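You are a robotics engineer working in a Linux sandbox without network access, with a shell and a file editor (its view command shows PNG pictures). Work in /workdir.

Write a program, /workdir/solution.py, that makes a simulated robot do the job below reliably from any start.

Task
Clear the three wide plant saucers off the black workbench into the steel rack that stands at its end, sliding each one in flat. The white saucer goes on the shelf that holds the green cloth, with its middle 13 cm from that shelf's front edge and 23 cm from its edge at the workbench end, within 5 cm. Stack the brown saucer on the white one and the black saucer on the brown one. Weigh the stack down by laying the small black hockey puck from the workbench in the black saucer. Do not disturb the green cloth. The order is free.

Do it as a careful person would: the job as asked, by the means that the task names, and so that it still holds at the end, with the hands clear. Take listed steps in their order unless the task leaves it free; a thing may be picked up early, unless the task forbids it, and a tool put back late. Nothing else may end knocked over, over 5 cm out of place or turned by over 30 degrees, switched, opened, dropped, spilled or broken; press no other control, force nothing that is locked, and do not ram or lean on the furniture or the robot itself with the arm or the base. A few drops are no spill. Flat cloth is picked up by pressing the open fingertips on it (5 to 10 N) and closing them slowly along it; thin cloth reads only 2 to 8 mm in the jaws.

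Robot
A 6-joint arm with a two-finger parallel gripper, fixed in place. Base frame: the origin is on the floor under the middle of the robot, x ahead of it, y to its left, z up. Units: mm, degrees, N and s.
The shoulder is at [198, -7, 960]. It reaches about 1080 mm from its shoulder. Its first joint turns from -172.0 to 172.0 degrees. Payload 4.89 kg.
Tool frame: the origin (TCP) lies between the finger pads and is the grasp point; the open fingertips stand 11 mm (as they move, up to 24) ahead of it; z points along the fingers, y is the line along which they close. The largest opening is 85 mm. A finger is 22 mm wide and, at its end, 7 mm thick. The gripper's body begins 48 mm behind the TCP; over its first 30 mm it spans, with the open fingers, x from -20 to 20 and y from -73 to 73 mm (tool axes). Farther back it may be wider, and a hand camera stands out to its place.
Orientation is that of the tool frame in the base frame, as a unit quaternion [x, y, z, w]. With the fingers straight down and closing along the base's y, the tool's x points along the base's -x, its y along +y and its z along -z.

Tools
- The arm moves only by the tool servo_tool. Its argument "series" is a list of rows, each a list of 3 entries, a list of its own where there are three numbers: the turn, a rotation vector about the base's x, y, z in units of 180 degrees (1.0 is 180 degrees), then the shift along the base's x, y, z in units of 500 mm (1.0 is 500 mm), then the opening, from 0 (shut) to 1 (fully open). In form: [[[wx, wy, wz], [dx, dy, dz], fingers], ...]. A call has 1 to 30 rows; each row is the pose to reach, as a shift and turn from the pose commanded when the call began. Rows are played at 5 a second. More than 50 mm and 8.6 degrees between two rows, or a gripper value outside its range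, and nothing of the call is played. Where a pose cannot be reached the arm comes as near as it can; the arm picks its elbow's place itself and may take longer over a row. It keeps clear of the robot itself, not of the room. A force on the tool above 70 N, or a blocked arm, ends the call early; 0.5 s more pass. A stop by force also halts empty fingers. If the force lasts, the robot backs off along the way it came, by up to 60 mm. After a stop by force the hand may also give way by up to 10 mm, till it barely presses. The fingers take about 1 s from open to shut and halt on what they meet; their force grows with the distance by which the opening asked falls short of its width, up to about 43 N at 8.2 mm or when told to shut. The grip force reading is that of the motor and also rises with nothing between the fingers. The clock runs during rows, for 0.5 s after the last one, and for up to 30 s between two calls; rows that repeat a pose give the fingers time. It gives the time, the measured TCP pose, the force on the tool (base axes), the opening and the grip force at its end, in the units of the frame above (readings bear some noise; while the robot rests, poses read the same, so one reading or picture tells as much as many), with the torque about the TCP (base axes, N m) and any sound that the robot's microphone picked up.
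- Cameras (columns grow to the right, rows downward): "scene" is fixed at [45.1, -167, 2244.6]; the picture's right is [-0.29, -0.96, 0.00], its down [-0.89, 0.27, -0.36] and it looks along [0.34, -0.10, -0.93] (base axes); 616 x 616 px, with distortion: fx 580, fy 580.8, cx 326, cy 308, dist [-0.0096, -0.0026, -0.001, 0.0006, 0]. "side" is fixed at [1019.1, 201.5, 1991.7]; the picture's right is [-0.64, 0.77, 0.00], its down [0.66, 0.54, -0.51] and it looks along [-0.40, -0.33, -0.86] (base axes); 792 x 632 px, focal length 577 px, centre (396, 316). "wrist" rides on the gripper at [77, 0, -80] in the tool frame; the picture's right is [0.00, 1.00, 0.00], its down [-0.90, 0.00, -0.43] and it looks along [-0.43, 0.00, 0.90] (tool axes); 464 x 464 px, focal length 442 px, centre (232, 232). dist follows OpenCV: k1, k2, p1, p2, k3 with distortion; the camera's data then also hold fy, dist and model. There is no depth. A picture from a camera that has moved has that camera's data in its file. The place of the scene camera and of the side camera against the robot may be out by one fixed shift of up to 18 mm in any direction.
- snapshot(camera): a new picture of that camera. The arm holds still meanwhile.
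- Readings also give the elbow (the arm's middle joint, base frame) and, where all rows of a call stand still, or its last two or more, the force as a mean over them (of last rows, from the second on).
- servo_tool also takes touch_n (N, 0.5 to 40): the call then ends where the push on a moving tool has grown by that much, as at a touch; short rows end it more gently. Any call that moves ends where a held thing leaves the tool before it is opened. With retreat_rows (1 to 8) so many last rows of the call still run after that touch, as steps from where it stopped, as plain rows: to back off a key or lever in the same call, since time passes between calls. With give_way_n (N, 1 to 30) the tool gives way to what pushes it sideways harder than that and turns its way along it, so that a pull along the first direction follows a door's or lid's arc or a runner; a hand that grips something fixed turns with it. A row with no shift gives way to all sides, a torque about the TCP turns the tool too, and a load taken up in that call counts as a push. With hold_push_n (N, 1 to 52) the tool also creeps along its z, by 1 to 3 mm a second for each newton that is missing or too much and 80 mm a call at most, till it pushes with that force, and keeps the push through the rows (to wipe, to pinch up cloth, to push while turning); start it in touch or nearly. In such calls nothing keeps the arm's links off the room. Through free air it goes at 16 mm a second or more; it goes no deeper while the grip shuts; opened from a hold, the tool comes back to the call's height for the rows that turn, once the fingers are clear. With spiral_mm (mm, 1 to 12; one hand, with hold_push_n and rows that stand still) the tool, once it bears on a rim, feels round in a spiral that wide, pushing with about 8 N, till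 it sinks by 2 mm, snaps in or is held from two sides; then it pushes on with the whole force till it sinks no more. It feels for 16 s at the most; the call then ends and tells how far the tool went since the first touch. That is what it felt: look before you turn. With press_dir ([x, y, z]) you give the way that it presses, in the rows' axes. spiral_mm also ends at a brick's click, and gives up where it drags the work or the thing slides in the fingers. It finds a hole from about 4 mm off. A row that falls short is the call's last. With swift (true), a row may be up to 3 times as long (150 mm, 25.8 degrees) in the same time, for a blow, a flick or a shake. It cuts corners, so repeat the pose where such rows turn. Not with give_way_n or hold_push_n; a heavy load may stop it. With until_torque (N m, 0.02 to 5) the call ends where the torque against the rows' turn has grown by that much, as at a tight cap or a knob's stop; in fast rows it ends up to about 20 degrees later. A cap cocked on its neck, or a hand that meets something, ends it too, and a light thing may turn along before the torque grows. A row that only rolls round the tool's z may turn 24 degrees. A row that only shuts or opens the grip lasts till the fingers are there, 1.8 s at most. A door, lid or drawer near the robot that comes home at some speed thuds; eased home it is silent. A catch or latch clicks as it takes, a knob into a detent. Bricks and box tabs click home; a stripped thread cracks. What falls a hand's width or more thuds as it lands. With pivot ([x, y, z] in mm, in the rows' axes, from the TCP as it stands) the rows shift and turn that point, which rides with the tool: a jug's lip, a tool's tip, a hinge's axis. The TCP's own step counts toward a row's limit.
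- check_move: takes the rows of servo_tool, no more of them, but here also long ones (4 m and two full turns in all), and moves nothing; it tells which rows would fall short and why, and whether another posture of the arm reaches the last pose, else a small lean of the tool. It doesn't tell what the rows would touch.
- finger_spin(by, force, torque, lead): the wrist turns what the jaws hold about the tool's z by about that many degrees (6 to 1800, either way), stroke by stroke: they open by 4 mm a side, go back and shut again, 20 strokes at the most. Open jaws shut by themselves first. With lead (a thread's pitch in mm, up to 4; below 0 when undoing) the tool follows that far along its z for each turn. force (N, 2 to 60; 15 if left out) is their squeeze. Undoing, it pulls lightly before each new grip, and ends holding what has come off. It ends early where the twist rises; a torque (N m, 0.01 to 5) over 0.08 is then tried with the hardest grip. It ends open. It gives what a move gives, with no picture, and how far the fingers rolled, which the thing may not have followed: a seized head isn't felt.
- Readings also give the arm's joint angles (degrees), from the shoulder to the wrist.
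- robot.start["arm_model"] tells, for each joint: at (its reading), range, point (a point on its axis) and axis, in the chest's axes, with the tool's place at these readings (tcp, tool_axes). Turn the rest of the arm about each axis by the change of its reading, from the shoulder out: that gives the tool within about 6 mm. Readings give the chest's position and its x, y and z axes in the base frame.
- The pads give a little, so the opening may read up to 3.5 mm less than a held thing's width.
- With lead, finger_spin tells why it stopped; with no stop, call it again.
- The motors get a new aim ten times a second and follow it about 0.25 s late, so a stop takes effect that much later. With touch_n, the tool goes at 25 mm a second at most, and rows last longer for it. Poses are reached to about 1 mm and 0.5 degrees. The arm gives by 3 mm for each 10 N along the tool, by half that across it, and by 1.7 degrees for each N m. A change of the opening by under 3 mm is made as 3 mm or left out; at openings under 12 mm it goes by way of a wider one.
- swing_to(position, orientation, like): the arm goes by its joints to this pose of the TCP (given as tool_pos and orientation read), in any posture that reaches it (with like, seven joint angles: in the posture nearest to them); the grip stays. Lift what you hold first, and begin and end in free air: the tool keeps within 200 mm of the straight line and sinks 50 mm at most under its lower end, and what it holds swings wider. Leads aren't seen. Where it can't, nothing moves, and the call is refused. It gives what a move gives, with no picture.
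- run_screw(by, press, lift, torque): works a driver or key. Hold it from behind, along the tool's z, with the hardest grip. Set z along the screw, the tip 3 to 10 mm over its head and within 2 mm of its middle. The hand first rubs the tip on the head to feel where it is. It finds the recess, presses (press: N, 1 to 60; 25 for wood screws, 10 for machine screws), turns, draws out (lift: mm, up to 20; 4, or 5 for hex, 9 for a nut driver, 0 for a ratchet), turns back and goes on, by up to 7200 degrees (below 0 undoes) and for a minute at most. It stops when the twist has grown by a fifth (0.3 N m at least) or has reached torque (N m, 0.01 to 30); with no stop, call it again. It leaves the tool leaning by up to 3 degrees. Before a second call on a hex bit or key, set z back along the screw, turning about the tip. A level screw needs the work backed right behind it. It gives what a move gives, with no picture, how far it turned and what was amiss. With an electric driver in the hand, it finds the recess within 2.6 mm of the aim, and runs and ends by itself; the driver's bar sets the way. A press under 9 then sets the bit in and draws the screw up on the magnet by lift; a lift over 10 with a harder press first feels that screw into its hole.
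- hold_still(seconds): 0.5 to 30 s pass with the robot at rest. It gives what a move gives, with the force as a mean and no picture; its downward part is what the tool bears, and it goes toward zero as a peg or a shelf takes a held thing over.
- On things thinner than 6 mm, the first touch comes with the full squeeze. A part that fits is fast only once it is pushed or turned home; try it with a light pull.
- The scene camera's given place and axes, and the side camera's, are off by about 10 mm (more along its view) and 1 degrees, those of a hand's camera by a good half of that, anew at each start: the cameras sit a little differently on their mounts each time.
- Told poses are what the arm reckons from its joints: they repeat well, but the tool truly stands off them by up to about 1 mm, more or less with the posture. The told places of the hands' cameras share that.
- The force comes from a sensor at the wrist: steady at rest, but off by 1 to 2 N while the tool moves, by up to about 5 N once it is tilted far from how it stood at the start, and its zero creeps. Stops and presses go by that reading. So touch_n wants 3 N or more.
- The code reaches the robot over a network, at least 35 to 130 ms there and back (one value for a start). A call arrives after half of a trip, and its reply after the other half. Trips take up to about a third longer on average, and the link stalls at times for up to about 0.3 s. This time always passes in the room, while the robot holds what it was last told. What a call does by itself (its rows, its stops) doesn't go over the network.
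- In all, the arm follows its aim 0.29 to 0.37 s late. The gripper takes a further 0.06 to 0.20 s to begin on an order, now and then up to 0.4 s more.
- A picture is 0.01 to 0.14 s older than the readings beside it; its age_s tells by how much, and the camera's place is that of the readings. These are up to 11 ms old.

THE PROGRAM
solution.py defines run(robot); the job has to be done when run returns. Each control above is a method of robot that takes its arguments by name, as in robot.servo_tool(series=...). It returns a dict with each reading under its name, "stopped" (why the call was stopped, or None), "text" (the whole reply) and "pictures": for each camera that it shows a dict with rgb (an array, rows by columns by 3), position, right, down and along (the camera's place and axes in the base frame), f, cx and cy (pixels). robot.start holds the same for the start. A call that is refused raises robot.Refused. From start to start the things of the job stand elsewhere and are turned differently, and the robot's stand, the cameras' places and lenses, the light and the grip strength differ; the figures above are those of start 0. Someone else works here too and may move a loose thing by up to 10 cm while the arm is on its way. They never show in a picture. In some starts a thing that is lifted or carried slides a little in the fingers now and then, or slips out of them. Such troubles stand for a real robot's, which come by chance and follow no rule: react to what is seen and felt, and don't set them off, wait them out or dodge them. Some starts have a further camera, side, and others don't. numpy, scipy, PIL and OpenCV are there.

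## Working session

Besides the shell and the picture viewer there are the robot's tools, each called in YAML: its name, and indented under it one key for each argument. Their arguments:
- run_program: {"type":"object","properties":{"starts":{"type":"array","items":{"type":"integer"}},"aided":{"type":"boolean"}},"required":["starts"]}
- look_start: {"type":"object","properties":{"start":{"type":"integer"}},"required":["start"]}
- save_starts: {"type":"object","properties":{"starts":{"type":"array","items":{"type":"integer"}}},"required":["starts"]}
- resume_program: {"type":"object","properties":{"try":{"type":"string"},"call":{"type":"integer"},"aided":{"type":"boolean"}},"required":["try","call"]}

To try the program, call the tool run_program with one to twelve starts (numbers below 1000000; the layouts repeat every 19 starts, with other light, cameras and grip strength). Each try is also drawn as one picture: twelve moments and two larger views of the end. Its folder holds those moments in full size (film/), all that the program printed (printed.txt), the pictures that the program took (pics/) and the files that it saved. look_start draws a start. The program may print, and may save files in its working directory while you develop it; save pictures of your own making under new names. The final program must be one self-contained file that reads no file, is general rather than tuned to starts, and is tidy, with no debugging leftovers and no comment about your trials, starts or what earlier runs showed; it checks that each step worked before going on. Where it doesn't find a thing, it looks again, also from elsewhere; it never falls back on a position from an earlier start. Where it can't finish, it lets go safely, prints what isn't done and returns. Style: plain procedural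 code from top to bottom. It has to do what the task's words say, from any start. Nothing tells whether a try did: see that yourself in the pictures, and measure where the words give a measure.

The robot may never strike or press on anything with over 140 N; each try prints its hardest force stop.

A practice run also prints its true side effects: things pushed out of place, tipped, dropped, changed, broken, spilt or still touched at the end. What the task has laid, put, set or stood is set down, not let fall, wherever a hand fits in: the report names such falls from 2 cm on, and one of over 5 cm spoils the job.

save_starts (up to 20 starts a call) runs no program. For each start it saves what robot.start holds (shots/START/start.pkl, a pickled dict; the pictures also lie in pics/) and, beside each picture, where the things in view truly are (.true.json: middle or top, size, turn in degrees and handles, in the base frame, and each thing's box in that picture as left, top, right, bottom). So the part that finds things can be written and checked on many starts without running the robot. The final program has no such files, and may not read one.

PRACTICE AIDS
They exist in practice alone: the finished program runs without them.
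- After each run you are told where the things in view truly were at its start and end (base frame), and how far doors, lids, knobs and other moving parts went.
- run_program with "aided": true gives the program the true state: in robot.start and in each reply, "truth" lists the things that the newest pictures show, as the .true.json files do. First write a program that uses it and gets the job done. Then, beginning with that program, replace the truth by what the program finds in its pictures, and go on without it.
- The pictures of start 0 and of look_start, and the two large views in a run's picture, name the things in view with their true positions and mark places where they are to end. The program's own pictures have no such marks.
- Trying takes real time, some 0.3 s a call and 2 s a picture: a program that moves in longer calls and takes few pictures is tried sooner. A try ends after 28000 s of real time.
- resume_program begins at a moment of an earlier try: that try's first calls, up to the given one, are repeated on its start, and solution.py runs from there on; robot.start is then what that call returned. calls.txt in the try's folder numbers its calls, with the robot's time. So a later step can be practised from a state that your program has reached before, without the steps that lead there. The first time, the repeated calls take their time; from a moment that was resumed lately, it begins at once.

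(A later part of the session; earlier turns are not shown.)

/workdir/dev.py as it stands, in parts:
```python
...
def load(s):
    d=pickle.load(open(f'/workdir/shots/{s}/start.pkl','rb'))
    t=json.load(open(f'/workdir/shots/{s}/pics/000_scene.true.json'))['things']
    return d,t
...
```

```bash
cd /workdir && ls && wc -l src/* && cat src/1_head.py src/2_arm.py
```

```text
__pycache__
a.png
b.png
dev.py
kin.py
lg.sh
m_scene0.png
m_scene1.png
m_side0.png
m_side1.png
m_wrist0.png
m_wrist1.png
mont.py
mv.py
pics
runs
shots
solution.py
src
start0
t1.py
t2.py
t3.py
tab.py
tp.py
   91 src/1_head.py
  202 src/2_arm.py
  112 src/3_move.py
   33 src/4_stub.py
  277 src/5_job.py
   44 src/9_debug.py
   32 src/x_exp.py
  791 total
"""Slide three plant saucers into the rack, stack them and lay the puck on top.

Units are mm, degrees and N. Work is laid out in the rack's frame: its origin
lies on the floor under the shelf's front corner at the workbench end, x runs
along the front edge away from the bench, y to the wall and z up.
"""
import itertools

import cv2
import numpy as np
from scipy.optimize import least_squares
from scipy.sparse import csr_matrix
from scipy.sparse.csgraph import dijkstra
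from scipy.spatial import cKDTree
from scipy.spatial.transform import Rotation

UP = np.array([0.0, 0.0, 1.0])

# The things of the job.
COLOURS = ("white", "brown", "black")
GOAL = np.array([230.0, 130.0])
RIM, THICK = 140.0, 22.0
PUCK_RADIUS, PUCK_THICK = 36.5, 25.0

# The furniture, and the boxes (low corner, high corner) that the arm keeps out of.
BENCH_TOP, SHELF_TOP = 880.0, 980.0
BENCH_FRONT = -135.0
KEEP_OUT = np.array([
    [[-1800, BENCH_FRONT, 0], [-60, 450, BENCH_TOP]],  # workbench
    [[-1800, -175, 0], [-890, 450, 1100]],             # charger, battery and leads
    [[-805, 222, 0], [-635, 335, 1000]],               # inflator
    [[-830, 160, 0], [-520, 370, 910]],                # its hose
    [[-236, 125, 0], [-62, 450, 957]],                 # glove dryer
    [[-108, 106, 0], [-82, 125, 935]],                 # its switch
    [[-655, 330, 1195], [-150, 450, 1570]],            # drawer cabinet
    [[-1800, 450, 0], [1500, 600, 2500]],              # wall
    [[-1800, -1500, 0], [1500, -1020, 2500]],          # the floor behind the robot
    [[0, 0, 0], [680, 450, SHELF_TOP]],                # rack, up to the shelf
    [[0, 0, 1310], [680, 450, 2500]],                  # rack, from the next shelf on
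    [[0, 0, 0], [42, 42, 2500]],                       # its front post at the bench
    [[0, 378, 0], [42, 450, 2500]],                    # its rear post at the bench
    [[638, 0, 0], [1500, 450, 2500]],                  # its far posts and the next rack
], float)

# The arm: where its first two axes cross, its joint ranges, and its stand as
# upright cylinders (x, y, radius, foot, top) in the base frame.
SHOULDER = np.array([60.0, 0.0, 960.0])
JOINT_LOW = np.array([-167.0, -92.0, 8.0, -63.0, -168.0, -172.0])
JOINT_HIGH = np.array([167.0, 109.0, 162.0, 270.0, 168.0, 172.0])
STAND = np.array([[5, -72, 215, 0, 800], [-80, -190, 28, 0, 1500], [-80, -190, 130, 1500, 1620]], float)

# The hand.
OPEN = 85.0
TIP = 23.0
PINCH = 25.0
PUCK_DIP = 21.0
CAMERA_PLACE = np.array([77.0, 0.0, -80.0])
CAMERA_VIEW = np.array([-0.43, 0.0, 0.903])

# What is known at the moment: the arm's readings, the rack's frame and the things seen.
now = {}


def heading(degrees):
    return np.array([np.cos(np.radians(degrees)), np.sin(np.radians(degrees)), 0.0])


def bearing(vector):
    return np.degrees(np.arctan2(vector[1], vector[0]))


def at_height(place, height):
    return np.array([place[0], place[1], height], float)


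def to_base(points):
    return np.asarray(points) @ now["axes"].T + now["origin"]


def to_rack(points):
    return (np.asarray(points) - now["origin"]) @ now["axes"]


def hand_axes(course, dip, roll):
    """Tool axes for fingers that point along `course`, dipped; roll 0 has the camera on top, 90 on the right."""
    dip, roll = np.radians([dip, roll])
    z = heading(course) * np.cos(dip) - UP * np.sin(dip)
    top = heading(course) * np.sin(dip) + UP * np.cos(dip)
    x = top * np.cos(roll) + np.cross(z, top) * np.sin(roll)
    return np.column_stack([x, np.cross(z, x), z])


# ---------------------------------------------------------------- the arm's model

def arm_shape(joints):
    """For rows of joint angles: the TCP, the tool axes and the ends of the links, in the base frame."""
    a = np.radians(np.atleast_2d(joints)).T[:, :, None]
    ahead = np.cos(a[0]) * [1, 0, 0] + np.sin(a[0]) * [0, 1, 0]
    left = np.cross(UP, ahead)
    upper, fore, drop = (ahead * np.sin(t) + UP * np.cos(t)
                         for t in (a[1], a[1] + a[2], a[1] + a[2] - a[3] + np.pi / 2))
    ends = [SHOULDER + 138 * left]
    for link in (425 * upper, -131 * left, 392 * fore, 127 * left, 100 * drop):
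        ends.append(ends[-1] + link)
    z = left * np.cos(a[4]) + np.cross(left, drop) * np.sin(a[4])
    x = -drop * np.cos(a[5]) - np.cross(z, drop) * np.sin(a[5])
    return ends[-1] + 242 * z, np.stack([x, np.cross(z, x), z], -1), ends


def joints_for(place, axes):
    """The joint angles for a tool pose in the rack's frame, wrist hanging; None if out of reach or near a singularity."""
    axes = now["axes"] @ axes
    z = axes[:, 2]
    wrist = to_base(place) - 242 * z - SHOULDER
    radius = np.hypot(wrist[0], wrist[1])
    if radius < 165:
        return None
    first = np.radians(bearing(wrist)) - np.arcsin(134 / radius)
    ahead = heading(np.degrees(first))
    left = np.cross(UP, ahead)
    fifth = -np.arccos(np.clip(z @ left, -1, 1))
    if abs(np.sin(fifth)) < 0.2:
        return None
    drop = np.cross((z - left * np.cos(fifth)) / np.sin(fifth), left)
    out, high = (wrist - 100 * drop) @ ahead, (wrist - 100 * drop)[2]
    bend = (out ** 2 + high ** 2 - 425 ** 2 - 392 ** 2) / (2 * 425 * 392)
    if abs(bend) > 1:
        return None
    elbow = np.arccos(bend)
    second = np.arctan2(out, high) - np.arctan2(392 * np.sin(elbow), 425 + 392 * bend)
    fourth = second + elbow + np.pi / 2 - np.arctan2(drop @ ahead, drop[2])
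    sixth = np.arctan2(-axes[:, 0] @ np.cross(z, drop), -axes[:, 0] @ drop)
    joints = (np.degrees([first, second, elbow, fourth, fifth, sixth]) + 180) % 360 - 180
    return joints if np.all((joints > JOINT_LOW) & (joints < JOINT_HIGH)) else None


def hand_balls(opening, fingers):
    """Balls (x, y, z, radius) in the tool frame that cover the hand and what it holds."""
    balls = [[0, 0, z, 44] for z in (-255, -220, -185, -150, -115)] + [[72, 0, -88, 26], [0, 0, -85, 36]]
    balls += [[0, y, -63, 21] for y in (-52, -26, 26, 52)]
    for side in (-1, 1):
        balls.append([0, side * (27 + 0.3 * opening), -32, 18])
        if fingers:
            balls += [[0, side * (opening / 2 + 4), z, 11] for z in (-10, 14 - opening / 9)]
    if fingers and now["held"] == "puck":
        balls += [[0, 0, 5, 36]]
    elif fingers and now["held"]:
        for radius, count in ((RIM - 9, 40), (95, 16), (50, 8)):
            balls += [[radius * x, 0, RIM + radius * y, 12] for x, y, _ in map(heading, np.arange(count) * 360 / count)]
    return np.array(balls, float)


def ball_chain(start, end, count, radius):
    share = np.linspace(0, 1, count)[None, :, None]
    return start[:, None] * (1 - share) + end[:, None] * share, np.full(count, float(radius))


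def join_balls(*groups):
    return np.concatenate([g[0] for g in groups], 1).astype(np.float32), np.concatenate([g[1] for g in groups])


def gap_between(one, other):
    apart = one[0][:, :, None] - other[0][:, None]
    return (np.sqrt(np.einsum("nijk,nijk->nij", apart, apart)) - one[1][:, None] - other[1]).min((1, 2))


def gap_to_cylinders(points, radii, cylinders):
    gap = np.full(len(points), np.inf)
    for x, y, radius, foot, top in cylinders:
        aside = np.maximum(np.hypot(points[..., 0] - x, points[..., 1] - y) - radius, 0)
        above = np.maximum(np.maximum(foot - points[..., 2], points[..., 2] - top), 0)
        gap = np.minimum(gap, (np.hypot(aside, above) - radii).min(1))
    return gap


def clearance(joints, opening=None, fingers=True, without=None):
    """For rows of joint angles: how far the arm, the hand and its load stay from the room and the robot."""
    tcp, axes, ends = arm_shape(joints)
    shoulder, elbow_out, elbow_in, wrist1, wrist2, wrist3 = ends
    balls = hand_balls(now["opening"] if opening is None else opening, fingers)
    hand = tcp[:, None] + balls[:, :3] @ axes.transpose(0, 2, 1), balls[:, 3]
    centre = np.broadcast_to(SHOULDER, tcp.shape)
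    trunk = join_balls(ball_chain(centre - 140 * UP, centre + 15 * UP, 4, 62), ball_chain(centre, shoulder, 3, 62))
    upper = join_balls(ball_chain(shoulder, elbow_out, 8, 54), ball_chain(elbow_out, elbow_in, 3, 61))
    fore = ball_chain(elbow_in, wrist1, 9, 45)
    wrist = join_balls(ball_chain(wrist1 - 0.1 * (wrist2 - wrist1), wrist2, 4, 44), ball_chain(wrist2, wrist3, 3, 44))
    gap = np.minimum(gap_between(join_balls(wrist, hand), join_balls(trunk, upper)), gap_between(hand, fore))
    points, radii = join_balls(upper, fore, wrist, hand)
    gap = np.minimum(gap, gap_to_cylinders(points, radii, STAND)) + 10
    points = to_rack(points).astype(np.float32)
    for low, high in KEEP_OUT.astype(np.float32):
        outside = np.maximum(np.maximum(low - points, points - high), 0)
        gap = np.minimum(gap, (np.sqrt(np.einsum("nik,nik->ni", outside, outside)) - radii).min(1))
    lying = [(x, y, PUCK_RADIUS if name == "puck" else RIM, top - THICK, top)
             for name, (x, y, top) in now["things"].items() if name not in (now["held"], without)]
    return np.minimum(gap, gap_to_cylinders(points, radii, lying))


# ---------------------------------------------------------------- finding a way

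def joint_steps(start, end, step=1.5):
    return np.linspace(start, end, int(np.abs(end - start).max() / step) + 2)


def leg_cost(start, end, floor):
    """The length of a straight joint move, weighted up where it is tight; infinite below `floor`."""
    gaps = clearance(joint_steps(start, end))
    if gaps.min() < floor:
        return np.inf
    return np.linalg.norm(end - start) * np.mean(1 + (35 / np.maximum(gaps, 3)) ** 3) + 4


def regular(joints):
    """Which rows are in range and far enough from the wrist's and the shoulder's singularity to stop at."""
    joints = np.atleast_2d(joints)
    out = np.linalg.norm((arm_shape(joints)[2][-1] - SHOULDER)[:, :2], axis=1)
    return (out > 139) & (np.abs(joints[:, 4]) > 11) & np.all((joints > JOINT_LOW) & (joints < JOINT_HIGH), 1)


def keep_level(joints):
    """With a saucer in the hand, set the fourth joint so that it stays flat."""
    if now["held"] in COLOURS:
        joints[..., 3] = joints[..., 1] + joints[..., 2] - 90
        joints[..., 5] = 90
    return joints


def roadmap_route(start, goal, floor, count, rng):
    """The cheapest route over a roadmap of random postures, whose legs are checked as they are needed."""
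    spread = np.array([45, 50, 50, 35, 70, 10]) * (1 + count / 10000)
    low = np.maximum(np.minimum(start, goal) - spread, JOINT_LOW)
    high = np.minimum(np.maximum(start, goal) + spread, JOINT_HIGH)
    nodes = keep_level(rng.uniform(low, high, (count, 6)))
    nodes = np.vstack([start, goal, nodes[regular(nodes)]])
    gaps = np.concatenate([clearance(part) for part in np.array_split(nodes, count // 250)])
    gaps[:2] = np.maximum(gaps[:2], 20)
    nodes, gaps = nodes[gaps > floor], gaps[gaps > floor]
    tree = cKDTree(nodes)
    near = tree.query(nodes, min(20, len(nodes)))[1]
    pairs = {(min(i, j), max(i, j)) for i, row in enumerate(near) for j in row[1:]}
    pairs |= {(min(i, j), max(i, j)) for i in (0, 1) for j in tree.query(nodes[i], min(120, len(nodes)))[1][1:]}
    index = {pair: k for k, pair in enumerate(sorted(pairs))}
    one, other = np.array(list(index)).T
    tight = 1 + (35 / np.maximum(gaps, 3)) ** 3
    costs = np.linalg.norm(nodes[one] - nodes[other], axis=1) * (tight[one] + tight[other]) / 2 + 4
    checked = set()
    for _ in range(400):
        graph = csr_matrix((costs, (one, other)), shape=(len(nodes),) * 2)
        total, before = dijkstra(graph, directed=False, indices=1, return_predecessors=True)
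        if not np.isfinite(total[0]):
            return None
        route = [0]
        while route[-1] != 1:
            route.append(before[route[-1]])
        fresh = {index[min(leg), max(leg)] for leg in zip(route, route[1:])} - checked
        if not fresh:
            return list(nodes[route])
        for k in fresh:
            costs[k] = leg_cost(nodes[one[k]], nodes[other[k]], floor)
        checked |= fresh
    return None


def ease_route(route, floor, rng):
    """Drop and shift the stops of a route while that makes it shorter or roomier."""
    costs = [leg_cost(a, b, floor) for a, b in zip(route, route[1:])]
    for turn in range(240):
        if len(route) < 3:
            break
        k = rng.integers(1, len(route) - 1)
        stops = [] if turn % 6 == 0 else [keep_level(route[k] + rng.normal(0, rng.choice([2, 6]), 6))]
        if stops and not regular(stops[0])[0]:
            continue
        piece = [route[k - 1], *stops, route[k + 1]]
        new = [leg_cost(a, b, floor) for a, b in zip(piece, piece[1:])]
        if sum(new) < costs[k - 1] + costs[k]:
            route[k - 1:k + 2], costs[k - 1:k + 1] = piece, new
    return route


def find_route(start, goal, seed):
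    """Joint angles to pass through, from start to goal; None if no clear way is found."""
    ends = clearance([start, goal]).min()
    if clearance(joint_steps(start, goal)).min() > min(35, ends - 3):
        return [start, goal]
    rng = np.random.default_rng(seed)
    floor = min(12, ends - 3)
    for count in (2500, 8000, 20000):
        route = roadmap_route(start, goal, floor, count, rng)
        if route:
            return ease_route(route, floor, rng)
    return None
```

```bash
cd /workdir && cat src/3_move.py src/4_stub.py src/9_debug.py
```

```text
# ---------------------------------------------------------------- moving

def note(reply):
    """Keep the readings of a reply; tell whether its call ran to the end."""
    now["joints"] = np.delete(np.array(reply["joint angles"], float), 2)
    now["tcp"] = np.array(reply["tool_pos"], float)
    now["turn"] = Rotation.from_quat(reply["orientation"])
    now["width"] = reply["width"]
    now["force"] = np.array(reply["contact_force"], float)
    return not reply["stopped"]


def hand_place():
    return to_rack(now["tcp"])


def hand_ahead():
    return now["turn"].as_matrix()[:, 2] @ now["axes"]


def glide(robot, place, axes=None, opening=None, step=20.0, rest=0, **options):
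    """Move the TCP along a straight line; tell whether it arrived without a stop."""
    if opening is not None:
        now["opening"] = opening
    shift = to_base(place) - now["tcp"]
    turn = np.zeros(3)
    if axes is not None:
        turn = (Rotation.from_matrix(now["axes"] @ axes) * now["turn"].inv()).as_rotvec(degrees=True)
    count = int(min(30 - rest, max(np.linalg.norm(shift) / step, np.linalg.norm(turn) / 6) + 1))
    shares = [k / count for k in range(1, count + 1)] + [1.0] * rest
    rows = [[(turn * s / 180).tolist(), (shift * s / 500).tolist(), now["opening"] / OPEN] for s in shares]
    return note(robot.servo_tool(series=rows, **options)) and np.linalg.norm(hand_place() - place) < 4


def set_jaws(robot, opening):
    if opening != now["opening"]:
        glide(robot, hand_place(), opening=opening, rest=5)


def holding():
    """Whether the jaws still stand on the thing that they took."""
    return now["width"] > (60 if now["held"] == "puck" else 7)


def follow(robot, route):
    """Swing along a route in short pieces; tell whether its end was reached."""
    for start, end in zip(route, route[1:]):
        steps = joint_steps(start, end, 1.0)[1:]
        stops = regular(steps)
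        stops[-1] = True
        while len(steps):
            allowed = np.flatnonzero(stops)
            reach = len(steps) / np.ceil(len(steps) / 36)
            k = allowed[np.abs(allowed + 1 - reach).argmin()]
            tcp, axes, _ = arm_shape(steps[k])
            try:
                reply = robot.swing_to(position=tcp[0].tolist(), like=np.insert(steps[k], 2, 0).tolist(),
                                       orientation=Rotation.from_matrix(axes[0]).as_quat().tolist())
            except robot.Refused as why:
                trace("refused", steps[k], why)
                return False
            if not note(reply) or np.abs(now["joints"] - steps[k]).max() > 5 or (now["held"] and not holding()):
                trace("swing off", steps[k], now["joints"], reply["stopped"], now["width"])
                return False
            steps, stops = steps[k + 1:], stops[k + 1:]
    return True


def travel(robot, place, axes):
    """Go through free air to a pose; tell whether it was reached, with the load if there is one."""
    goal = joints_for(place, axes)
    for seed in range(4):
        if goal is None or (now["held"] and not holding()):
            return False
        route = find_route(now["joints"], goal, seed)
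        if route is None:
            trace("no route", now["joints"], goal)
            return False
        if follow(robot, route):
            return True
    return False


def roominess(places, axes, opening, without=None, fingers=False):
    """The least clearance over some poses of the hand, leaving one thing out; far below zero if out of reach."""
    joints = [joints_for(place, axes) for place in places]
    if any(row is None for row in joints):
        return -1000.0
    return clearance(joints, opening, fingers, without).min()


def best_of(options):
    """Of tuples that begin with a clearance and a cost, the rest of the cheapest one, counting tightness as a cost."""
    usable = [(cost + 600 / room, k) for k, (room, cost, *_) in enumerate(options) if room > 6]
    return options[min(usable)[1]][2:] if usable else None


def look_at(robot, spot, course, slope, distance, roll=0):
    """A wrist picture of `spot`, taken as nearly as the arm allows along the given line of sight."""
    options = []
    for aside, lower, farther in itertools.product(range(-40, 41, 8), (-6, 0, 6, 12, 18), (-50, 0, 50)):
        axes = hand_axes(course + aside, slope - lower - 25 * np.cos(np.radians(roll)), roll)
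        place = spot - axes @ (CAMERA_VIEW * (distance + farther) + CAMERA_PLACE)
        room = roominess([place], axes, OPEN, fingers=True) - 15
        options.append((room, abs(aside) + 2 * abs(lower) + abs(farther) / 5, place, axes))
    pose = best_of(options)
    if pose is None or not travel(robot, *pose):
        return None
    set_jaws(robot, OPEN)
    return snapshot(robot, "wrist")


import pickle
def snapshot(robot, cam):
    r = robot.snapshot(camera=cam)
    DATA.append(dict(pic=r["pictures"][cam], cam=cam, tag=now.get("tag"), truth=true_things(), tcp=now["tcp"], quat=now["turn"].as_quat(), width=now["width"], axes=now["axes"], origin=now["origin"]))
    pickle.dump(DATA, open("data.pkl", "wb"))
    return r["pictures"][cam]
DATA = []
def true_things():
    return {k: v.copy() for k, v in TRUE["things"].items()}
def find_workplace(robot):
    now["axes"], now["origin"] = TRUE["axes"], TRUE["origin"]
    now["things"] = true_things()
    now["tag"] = "rackfront"; look_at(robot, np.array([200, 90, SHELF_TOP]), 70, 45, 560)
    now["tag"] = "rackend"; look_at(robot, np.array([90, 190, SHELF_TOP]), 45, 42, 520)
    now["tag"] = "cal"; look_at(robot, now["things"]["brown"], 80, 50, 520, 60)
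    now["tag"] = "cal"; look_at(robot, now["things"]["brown"], 120, 50, 520, -60)
def find_saucer(robot, name):
    now["tag"] = "bench " + name
    if look_at(robot, now["things"][name] - [0, 20, 0], 90, 68, 500) is None: trace("NO LOOK")
    now["things"][name] = true_things()[name]
    return abs(now["things"][name][2] - 902) < 5
def find_in_rack(robot, name, target):
    now["tag"] = "rack " + name
    if look_at(robot, target - [10, 20, 0], 70, 45, 520) is None: trace("NO LOOK")
    now["things"].update({k: v for k, v in true_things().items() if v[2] > 990})
    return abs(now["things"][name][2] - target[2]) < 5
def find_puck(robot):
    now["tag"] = "puck"
    if look_at(robot, np.array([-350, 240, 900.]), 90, 58, 500) is None: trace("NO LOOK")
    now["things"]["puck"] = true_things()["puck"]
    return True


# ---- development only
import time as _time
np.set_printoptions(precision=1, suppress=True, linewidth=220)
TRUE = {"things": {}, "t": 0, "n": 0, "tilt": {}}
_LOG = []
def trace(*a):
    _LOG.append("%d %.0fs " % (TRUE["n"], TRUE["t"]) + " ".join(("%.1f" % x if isinstance(x, float) else str(x)) for x in a).replace("array", "").replace("np.float64", ""))
    open("log.txt", "w").write("\n".join(_LOG) + "\n")
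def _truth(r, what):
    TRUE["t"] = r.get("time_s", TRUE["t"])
    if "truth" not in r: return
    if "axes" not in TRUE:
        sh = [x for x in r["truth"] if "shelf" in x["name"]][0]
        TRUE["axes"] = Rotation.from_euler("z", sh["yaw"], degrees=True).as_matrix()
        TRUE["origin"] = at_height(sh["top"], 0) + TRUE["axes"] @ [-340, -210, 0]
    xs = [x for x in r["truth"] if x["name"] == "plant saucer"] + [x for x in r["truth"] if "puck" in x["name"]] + [x for x in r["truth"] if "glass cloth" in x["name"]]
    if len(xs) != 5: return
    for k, x in zip(COLOURS + ("puck", "cloth"), xs):
        p = (np.array(x["centre"], float) - TRUE["origin"]) @ TRUE["axes"] + UP * (12.5 if k == "puck" else 11)
        old = TRUE["things"].get(k) if k != "cloth" else TRUE.get("cloth")
        if k == now.get("held") and "tool_pos" in r:
            rel = (np.array(x["centre"], float) - r["tool_pos"]) @ Rotation.from_quat(r["orientation"]).as_matrix()
            if TRUE.get("relk") == k and np.linalg.norm(rel - TRUE["rel"]) > 4: trace("  #in hand", k, what, TRUE["rel"], "->", rel, "at", p, "tilt", x["tilt"], "w", r["width"], r["stopped"])
            if TRUE.get("relk") != k or np.linalg.norm(rel - TRUE["rel"]) > 4: TRUE["rel"], TRUE["relk"] = rel, k
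        elif old is not None and np.linalg.norm(p - old) > 2.5:
            trace("  #moved", k, what, old, "->", p, "tilt", x.get("tilt"), "hand", (np.array(r.get("tool_pos", now["tcp"])) - TRUE["origin"]) @ TRUE["axes"])
        if k == "cloth": TRUE["cloth"] = p
        else: TRUE["things"][k] = p
    if not now.get("held"): TRUE["relk"] = None
class _Spy:
    def __init__(s, robot): s.r = robot; s.start = robot.start; s.Refused = robot.Refused; _truth(robot.start, "start")
    def __getattr__(s, name):
        def call(**k):
            TRUE["n"] += 1
            r = getattr(s.r, name)(**k); _truth(r, name)
            if r.get("stopped") and "as much as was" not in r["stopped"]: trace("  #stopped", name, r["stopped"])
            return r
        return call
_run = run
def run(robot):
    t = _time.process_time()
    try: _run(_Spy(robot))
    finally: trace("END", {k: v.round().astype(int).tolist() for k, v in TRUE["things"].items()}, "cpu", _time.process_time() - t)
```

```bash
cd /workdir && cat src/5_job.py; cat dev.py tp.py mont.py lg.sh
```

```text
# ---------------------------------------------------------------- the saucers

def pinch_depth():
    """How far the fingertips reach over the rim: the saucer thickens inwards."""
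    return (now["width"] - 9.3) / 0.36


def deepest_seat(course, depth):
    """How far behind an edge a saucer's middle may lie for the lower finger to stay off that surface."""
    return (RIM - depth - 4) * heading(course)[1] - 11 * abs(heading(course)[0])


def side_room(name, place):
    """How far a saucer lying at `place` on the bench is from the things and furniture beside it."""
    gaps = [np.linalg.norm(np.maximum(np.maximum(low[:2] - place[:2], place[:2] - high[:2]), 0)) - RIM - 6
            for low, high in KEEP_OUT[2:] if low[2] < BENCH_TOP]
    gaps += [np.linalg.norm(other[:2] - place[:2]) - RIM - (PUCK_RADIUS if key == "puck" else RIM - 4)
             for key, other in now["things"].items() if key != name and other[2] < SHELF_TOP]
    return min(gaps)


def pinch_poses(top, course):
    """The TCP's places for pinching a saucer's rim: above, before it, on it, lifted."""
    on = top - heading(course) * (RIM + TIP - PINCH) - UP * 9.5
    before = on - heading(course) * (PINCH + 12)
    return [before + UP * 45, before, on, on + UP * 45]


def choose_pinch(name):
    """The hand's course for a saucer on the bench, and where the saucer has to lie for it."""
    top = now["things"][name]
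    options = []
    for course, aside, out in itertools.product(range(42, 133, 3), (0, -20, 20, -50, 50, -100, 100), (0, 10, 20)):
        seat = top + [aside, 0, 0]
        seat[1] = min(top[1], BENCH_FRONT + deepest_seat(course, PINCH)) - out
        moved = np.linalg.norm(seat - top)
        if moved < 5:
            seat, moved = top, 0
        elif side_room(name, seat) < 2 or seat[1] < BENCH_FRONT + 55 or seat[0] > -130:
            continue
        cramped = max(0, -side_room(name, seat))
        room = roominess(pinch_poses(seat, course), hand_axes(course, 0, 90), 34, name)
        options.append((room, moved / 2 + 15 * (moved > 0) + 8 * cramped + abs(course - 90) / 5, course, seat))
    return best_of(options)


def drag(robot, name, to):
    """Slide a saucer by pressing the shut fingertips on its top."""
    top = now["things"][name]
    shift = at_height(to - top, 0)
    spot = top + shift / np.linalg.norm(shift) * 20
    options = []
    for course, dip in itertools.product(range(40, 131, 10), (20, 30, 40, 50)):
        axes = hand_axes(course, dip, 0)
        start = spot - axes @ [-11, 0, TIP]
        room = roominess([start + UP * 35, start, start + shift, start + shift + UP * 35], axes, 0)
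        options.append((room, abs(dip - 40) / 2 + abs(course - 80) / 10, start, axes))
    choice = best_of(options)
    if choice is None or not travel(robot, choice[0] + UP * 35, choice[1]):
        return False
    start, axes = choice
    glide(robot, start + UP * 8, axes, opening=0, step=6, rest=2, touch_n=8)
    glide(robot, start - UP * 6, axes, step=2, touch_n=5)
    touched = abs(hand_place()[2] - start[2]) < 4
    trace("drag touch", hand_place() - start)
    if touched:
        glide(robot, hand_place(), axes, rest=3, hold_push_n=9, press_dir=[0, 0, -1])
        glide(robot, hand_place() + shift, axes, step=4, rest=1, hold_push_n=9, press_dir=[0, 0, -1])
    glide(robot, at_height(hand_place(), start[2] + 35), axes)
    return touched


def take_saucer(robot, name):
    """One try at getting a saucer off the bench; tell whether it is in the hand."""
    for _ in range(6):
        if not find_saucer(robot, name):
            return False
        choice = choose_pinch(name)
        trace("pinch", name, now["things"][name], choice)
        if choice is None:
            return False
        course, seat = choice
        if np.array_equal(seat, now["things"][name]):
            break
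        drag(robot, name, seat - [0, 3, 0])
    else:
        return False
    axes = hand_axes(course, 0, 90)
    above, before, on, lifted = pinch_poses(seat, course)
    if not travel(robot, above, axes):
        return False
    if glide(robot, before, axes, opening=34, step=8, rest=1, touch_n=8):
        glide(robot, on, axes, step=4, touch_n=6)
        set_jaws(robot, 0)
        trace("pinched", hand_place() - on, pinch_depth())
        if abs(pinch_depth() - PINCH) < 8:
            now["held"] = name
            glide(robot, hand_place() + UP * 45, axes, step=8)
            trace("lifted", pinch_depth())
            if holding():
                return True
            now["held"] = None
            glide(robot, above, axes, opening=34)
            return False
        set_jaws(robot, 34)
        glide(robot, before, axes, step=10)
    glide(robot, above, axes)
    return False


def push_poses(top, to, course):
    """The TCP's places for pushing a saucer's rim with the shut fingertips: above, before it, at the end."""
    way = heading(bearing(to - top))
    corner = 11 * np.clip(way @ heading(course + 90) * 12, -1, 1) * heading(course + 90)
    tip = -way * RIM - corner - heading(course) * TIP - UP * 3
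    before = top + tip - way * 12
    return [before + UP * 40, before, at_height(to, top[2]) + tip]


def choose_landing(target, depth, level):
    """The hand's course and the place to set a saucer down: short of `target`, so that the lower finger is free."""
    options = []
    for course, skew in itertools.product(range(45, 91, 3), (0, 12, 24)):
        way, axes = heading(course + skew), hand_axes(course, 0, 90)
        back = (depth + 5) / heading(skew)[0] if level else (target[1] - deepest_seat(course, depth)) / way[1]
        seat = target - way * max(back, 0)
        on = seat - heading(course) * (RIM + TIP - depth) - UP * (now["width"] / 2 + 0.3)
        off = on - heading(course) * (depth + 15)
        room = min(roominess([on, off, off + UP * 40] + push_poses(seat - way, target, course), axes, 30),
                   roominess([on + UP * 35], axes, 18, fingers=True))
        options.append((room, back / 5 + skew / 2, course, seat, on, off))
    return best_of(options)


def set_saucer_down(robot, name, target, level):
    """Carry the held saucer flat into the rack and let go of it there; tell whether that was done."""
    for _ in range(3):
        depth = pinch_depth()
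        choice = choose_landing(target, depth, level)
        trace("landing", name, depth, choice)
        if choice is None:
            return False
        course, seat, on, off = choice
        axes = hand_axes(course, 0, 90)
        if not travel(robot, on + UP * 35, axes):
            return False
        if abs(pinch_depth() - depth) < 3:
            break
    glide(robot, on + UP * 8, axes, step=7, touch_n=8)
    glide(robot, on - UP * 5, axes, step=2, touch_n=4)
    trace("landed", hand_place() - on, pinch_depth())
    now["things"][name], now["held"] = seat, None
    set_jaws(robot, 30)
    glide(robot, off, axes, step=8)
    glide(robot, off + UP * 40, axes)
    return True


def push(robot, name, to):
    """Slide a saucer in the rack by pushing on its rim; tell whether the hand could get behind it."""
    top = now["things"][name]
    options = []
    for course in range(42, 121, 3):
        skew = abs(course - bearing(to - top))
        if skew < 45:
            places = push_poses(top, to, course)
            options.append((roominess(places, hand_axes(course, 0, 90), 0, name), skew, course, places))
    choice = best_of(options)
    trace("push", name, top, to, choice and choice[0])
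    if choice is None:
        return False
    course, (above, before, end) = choice
    axes = hand_axes(course, 0, 90)
    if not travel(robot, above, axes):
        return False
    set_jaws(robot, 0)
    if glide(robot, before, axes, step=8, touch_n=6):
        glide(robot, end, axes, step=4, touch_n=12)
        glide(robot, hand_place() - heading(course) * 25, axes, step=10)
    glide(robot, hand_place() + UP * 40, axes)
    return True


def seat_saucer(robot, name, target):
    """Slide the top saucer in the rack until it is seen at `target`."""
    for _ in range(5):
        if not find_in_rack(robot, name, target):
            return False
        if np.linalg.norm(now["things"][name] - target) < 8:
            return True
        if not push(robot, name, target):
            drag(robot, name, target)
    return False


# ---------------------------------------------------------------- the puck

def puck_poses(foot, axes):
    """The TCP's places for gripping or releasing the puck standing at `foot`: back, on it, lifted."""
    on = foot + UP * (2.5 - (axes @ [-11, 0, 15])[2])
    return [on - axes[:, 2] * 65 + UP * 15, on, on + UP * 25]


def take_puck(robot):
    """One try at getting the puck off the bench; tell whether it is in the hand."""
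    if not find_puck(robot):
        return False
    foot = now["things"]["puck"] - UP * PUCK_THICK
    options = []
    for course in range(20, 151, 5):
        axes = hand_axes(course, PUCK_DIP, 0)
        options.append((roominess(puck_poses(foot, axes), axes, OPEN, "puck"), abs(course - 90) / 10, axes))
    trace("puck", [(20 + 5 * k, int(o[0])) for k, o in enumerate(options) if o[0] > -100])
    choice = best_of(options)
    if choice is None:
        return False
    axes = choice[0]
    back, on, lifted = puck_poses(foot, axes)
    if not travel(robot, back, axes):
        return False
    set_jaws(robot, OPEN)
    snapshot(robot, "wrist")
    if glide(robot, on, axes, step=5, touch_n=6):
        set_jaws(robot, 0)
        now["held"] = "puck"
        trace("puck width", now["width"])
        if holding() and glide(robot, on + UP * 50, axes, step=10) and holding():
            return True
        now["held"] = None
    glide(robot, back, axes, opening=OPEN, step=10)
    return False


def set_puck_down(robot, top):
    """Lay the held puck on the saucer whose middle is at `top`; tell whether that was done."""
    options = []
    for course, short in itertools.product(range(42, 100, 3), (0, 10, 20)):
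        axes = hand_axes(course, PUCK_DIP, 0)
        places = puck_poses(top - heading(course) * short, axes)
        options.append((roominess(places, axes, OPEN, "black"), short, axes, places))
    trace("puck landing", max(o[0] for o in options))
    choice = best_of(options)
    if choice is None or not travel(robot, choice[1][2], choice[0]):
        return False
    axes, (back, on, _) = choice
    glide(robot, on - UP * 8, axes, step=2.5, touch_n=4)
    trace("puck landed", hand_place() - on, now["width"])
    now["things"]["puck"], now["held"] = at_height(on, top[2] + PUCK_THICK), None
    set_jaws(robot, OPEN)
    glide(robot, back, axes, step=10)
    return True


def run(robot):
    now.update(held=None, opening=OPEN, things={})
    note(robot.start)
    find_workplace(robot)
    for level, name in enumerate(COLOURS):
        target = at_height(now["things"][COLOURS[level - 1]] if level else GOAL, SHELF_TOP + THICK * (level + 1))
        for _ in range(3):
            if take_saucer(robot, name) and set_saucer_down(robot, name, target, level):
                break
            if now["held"] and holding():
                return trace("STUCK")
            now["held"] = None
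        else:
            return trace("FAILED", name)
        trace("seated", seat_saucer(robot, name, target))
    for _ in range(3):
        if take_puck(robot) and set_puck_down(robot, now["things"]["black"]):
            break
        if now["held"] and holding():
            return trace("STUCK")
        now["held"] = None
    find_in_rack(robot, "black", now["things"]["black"])
    trace("DONE")
import pickle,json,numpy as np,cv2
from PIL import Image
def load(s):
    d=pickle.load(open(f'/workdir/shots/{s}/start.pkl','rb'))
    t=json.load(open(f'/workdir/shots/{s}/pics/000_scene.true.json'))['things']
    return d,t
def room(t):
    sh=[x for x in t if 'shelf' in x['name']][0]
    a=np.radians(sh['yaw']); R=np.array([[np.cos(a),-np.sin(a),0],[np.sin(a),np.cos(a),0],[0,0,1]]); o=np.array([*sh['top'][:2],0])
    return R,o
def proj(c,P):
    d=np.asarray(P,float)-np.array(c['position']); z=d@np.array(c['along']); x=d@np.array(c['right'])/z; y=d@np.array(c['down'])/z
    if c.get('dist') is not None:
        k1,k2,p1,p2,k3=c['dist']; r=x*x+y*y; g=1+k1*r+k2*r*r+k3*r**3
        x,y=x*g+2*p1*x*y+p2*(r+2*x*x),y*g+p1*(r+2*y*y)+2*p2*x*y
    return np.stack([c['f']*x+c['cx'],c.get('fy',c['f'])*y+c['cy']],-1)
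def rect(c,R,o,z,u0,u1,v0,v1,s=1,gamma=0.6,grid=100):
    U,V=np.meshgrid(np.arange(u0,u1,s),np.arange(v1,v0,-s))
    P=np.stack([U,V,0*U+z],-1)@R.T+o
    p=proj(c,P).astype(np.float32)
    im=cv2.remap(c['rgb'],p[...,0],p[...,1],cv2.INTER_CUBIC)
    im=(255*(im/255.)**gamma).astype(np.uint8)
    if grid:
      for u in range(int(np.ceil(u0/grid))*grid,u1,grid):
        for v in range(int(np.ceil(v0/grid))*grid,v1,grid):
            q=(int((u-u0)/s),int((v1-v)/s)); cv2.drawMarker(im,q,(0,255,0),cv2.MARKER_CROSS,7)
            if v==int(np.ceil(v0/grid))*grid+grid: cv2.putText(im,str(u),q,0,0.4,(255,0,255))
            if u==int(np.ceil(u0/grid))*grid: cv2.putText(im,str(v),q,0,0.4,(255,0,255))
    return im
import time,sys
exec(open('src/1_head.py').read()+open('src/2_arm.py').read())
from dev import load,room
np.set_printoptions(precision=0,suppress=True,linewidth=200)
def setup(s):
    d,t=load(s);R,o=room(t); now.update(axes=R,origin=o+R@[-340,-210,0],held=None,opening=85,things={'white':(-160,-20,902),'brown':(-445,-20,902),'black':(-730,-40,902)})
    return d

if __name__=='__main__':
  for s in [0,1,2,3,7,8,11,16]:
    d=setup(s); q=np.delete(d['joint angles'],2); print(s,to_rack(SHOULDER),clearance(q)); best={}
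    for nm,c,z,rs in [('white',(-160,-45),893,175),('goal',(205,95),993,195)]:
        out=[]
        for h in range(39,91,3):
            T=hand_axes(h,0,90); qs=[joints_for(at_height(c,z+dz)-heading(h)*r,T) for r,dz in ((138,0),(rs,0),(rs,45),(138,45))]
            if not any(q is None for q in qs):
                g=clearance(qs,30,False).min(); out.append('%d:%d'%(h,g))
                if g>best.get(nm,(-99,))[0]: best[nm]=(g,qs[-1])
        print('   ',nm,*out)
    now['held']='white'; now['opening']=18
    if len(best)<2: continue
    t=time.time(); r=find_route(best['white'][1],best['goal'][1],0)
    print('  route',time.time()-t,None if r is None else [(q.round().astype(int).tolist(),int(to_rack(arm_shape(q)[0])[0,2]),int(clearance(joint_steps(p,q)).min())) for p,q in zip(r,r[1:])])
import sys,glob
from PIL import Image,ImageDraw
import numpy as np
def mont(fs,out='a.png',cols=4,size=464,gamma=0.75):
    rows=(len(fs)+cols-1)//cols
    W=Image.new('RGB',(cols*size,rows*size))
    for i,f in enumerate(fs):
        im=Image.open(f).convert('RGB'); k=size/max(im.size); im=im.resize((int(im.size[0]*k),int(im.size[1]*k)),Image.LANCZOS)
        im=Image.fromarray((255*(np.array(im)/255.)**gamma).astype(np.uint8))
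        ImageDraw.Draw(im).text((3,3),'/'.join(f.split('/')[-3::2]),fill=(255,0,255)); W.paste(im,((i%cols)*size,(i//cols)*size))
    W.save(out)
if __name__=='__main__':
    mont(sys.argv[3:],cols=int(sys.argv[1]),size=int(sys.argv[2]))
#!/bin/bash
# lg.sh N [pattern]: logs of the last N runs
for d in $(ls -d /workdir/runs/*/ | tail -${1:-1}); do echo "== $(basename $d)"; grep -E "${2:-.}" $d/log.txt | cut -c1-${3:-200}; done
```

```bash
cd /workdir && ls runs runs/006_start3 runs/006_start3/pics | head -70 && python3 -c "
import pickle
D=pickle.load(open('runs/006_start3/data.pkl','rb'))
for d in D: print(d['tag'], list(d['pic'].keys()))
" && python3 mont.py 5 380 runs/006_start3/pics/*wrist.png; nproc; free -g
```

```text
runs:
002_start1
003_start3
004_start3
005_start8
006_start3
007_start3

runs/006_start3:
calls.txt
data.pkl
film
film.png
log.txt
pics
printed.txt
solution.py

runs/006_start3/pics:
000_scene.json
000_scene.png
000_side.json
000_side.png
000_wrist.json
000_wrist.png
006_wrist.json
006_wrist.png
011_wrist.json
011_wrist.png
015_wrist.json
015_wrist.png
023_wrist.json
023_wrist.png
026_wrist.json
026_wrist.png
040_wrist.json
040_wrist.png
075_wrist.json
075_wrist.png
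094_wrist.json
094_wrist.png
100_wrist.json
100_wrist.png
134_wrist.json
134_wrist.png
150_wrist.json
150_wrist.png
155_wrist.json
155_wrist.png
189_wrist.json
189_wrist.png
206_wrist.json
206_wrist.png
212_wrist.json
212_wrist.png
215_wrist.json
215_wrist.png
233_wrist.json
233_wrist.png
rackfront ['position', 'right', 'down', 'along', 'f', 'cx', 'cy', 'age_s', 'rgb']
rackend ['position', 'right', 'down', 'along', 'f', 'cx', 'cy', 'age_s', 'rgb']
cal ['position', 'right', 'down', 'along', 'f', 'cx', 'cy', 'age_s', 'rgb']
cal ['position', 'right', 'down', 'along', 'f', 'cx', 'cy', 'age_s', 'rgb']
bench white ['position', 'right', 'down', 'along', 'f', 'cx', 'cy', 'age_s', 'rgb']
bench white ['position', 'right', 'down', 'along', 'f', 'cx', 'cy', 'age_s', 'rgb']
rack white ['position', 'right', 'down', 'along', 'f', 'cx', 'cy', 'age_s', 'rgb']
rack white ['position', 'right', 'down', 'along', 'f', 'cx', 'cy', 'age_s', 'rgb']
bench brown ['position', 'right', 'down', 'along', 'f', 'cx', 'cy', 'age_s', 'rgb']
rack brown ['position', 'right', 'down', 'along', 'f', 'cx', 'cy', 'age_s', 'rgb']
rack brown ['position', 'right', 'down', 'along', 'f', 'cx', 'cy', 'age_s', 'rgb']
bench black ['position', 'right', 'down', 'along', 'f', 'cx', 'cy', 'age_s', 'rgb']
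rack black ['position', 'right', 'down', 'along', 'f', 'cx', 'cy', 'age_s', 'rgb']
rack black ['position', 'right', 'down', 'along', 'f', 'cx', 'cy', 'age_s', 'rgb']
puck ['position', 'right', 'down', 'along', 'f', 'cx', 'cy', 'age_s', 'rgb']
puck ['position', 'right', 'down', 'along', 'f', 'cx', 'cy', 'age_s', 'rgb']
rack black ['position', 'right', 'down', 'along', 'f', 'cx', 'cy', 'age_s', 'rgb']
2
               total        used        free      shared  buff/cache   available
Mem:               3           0           3           0           0           3
Swap:              0           0           0
```

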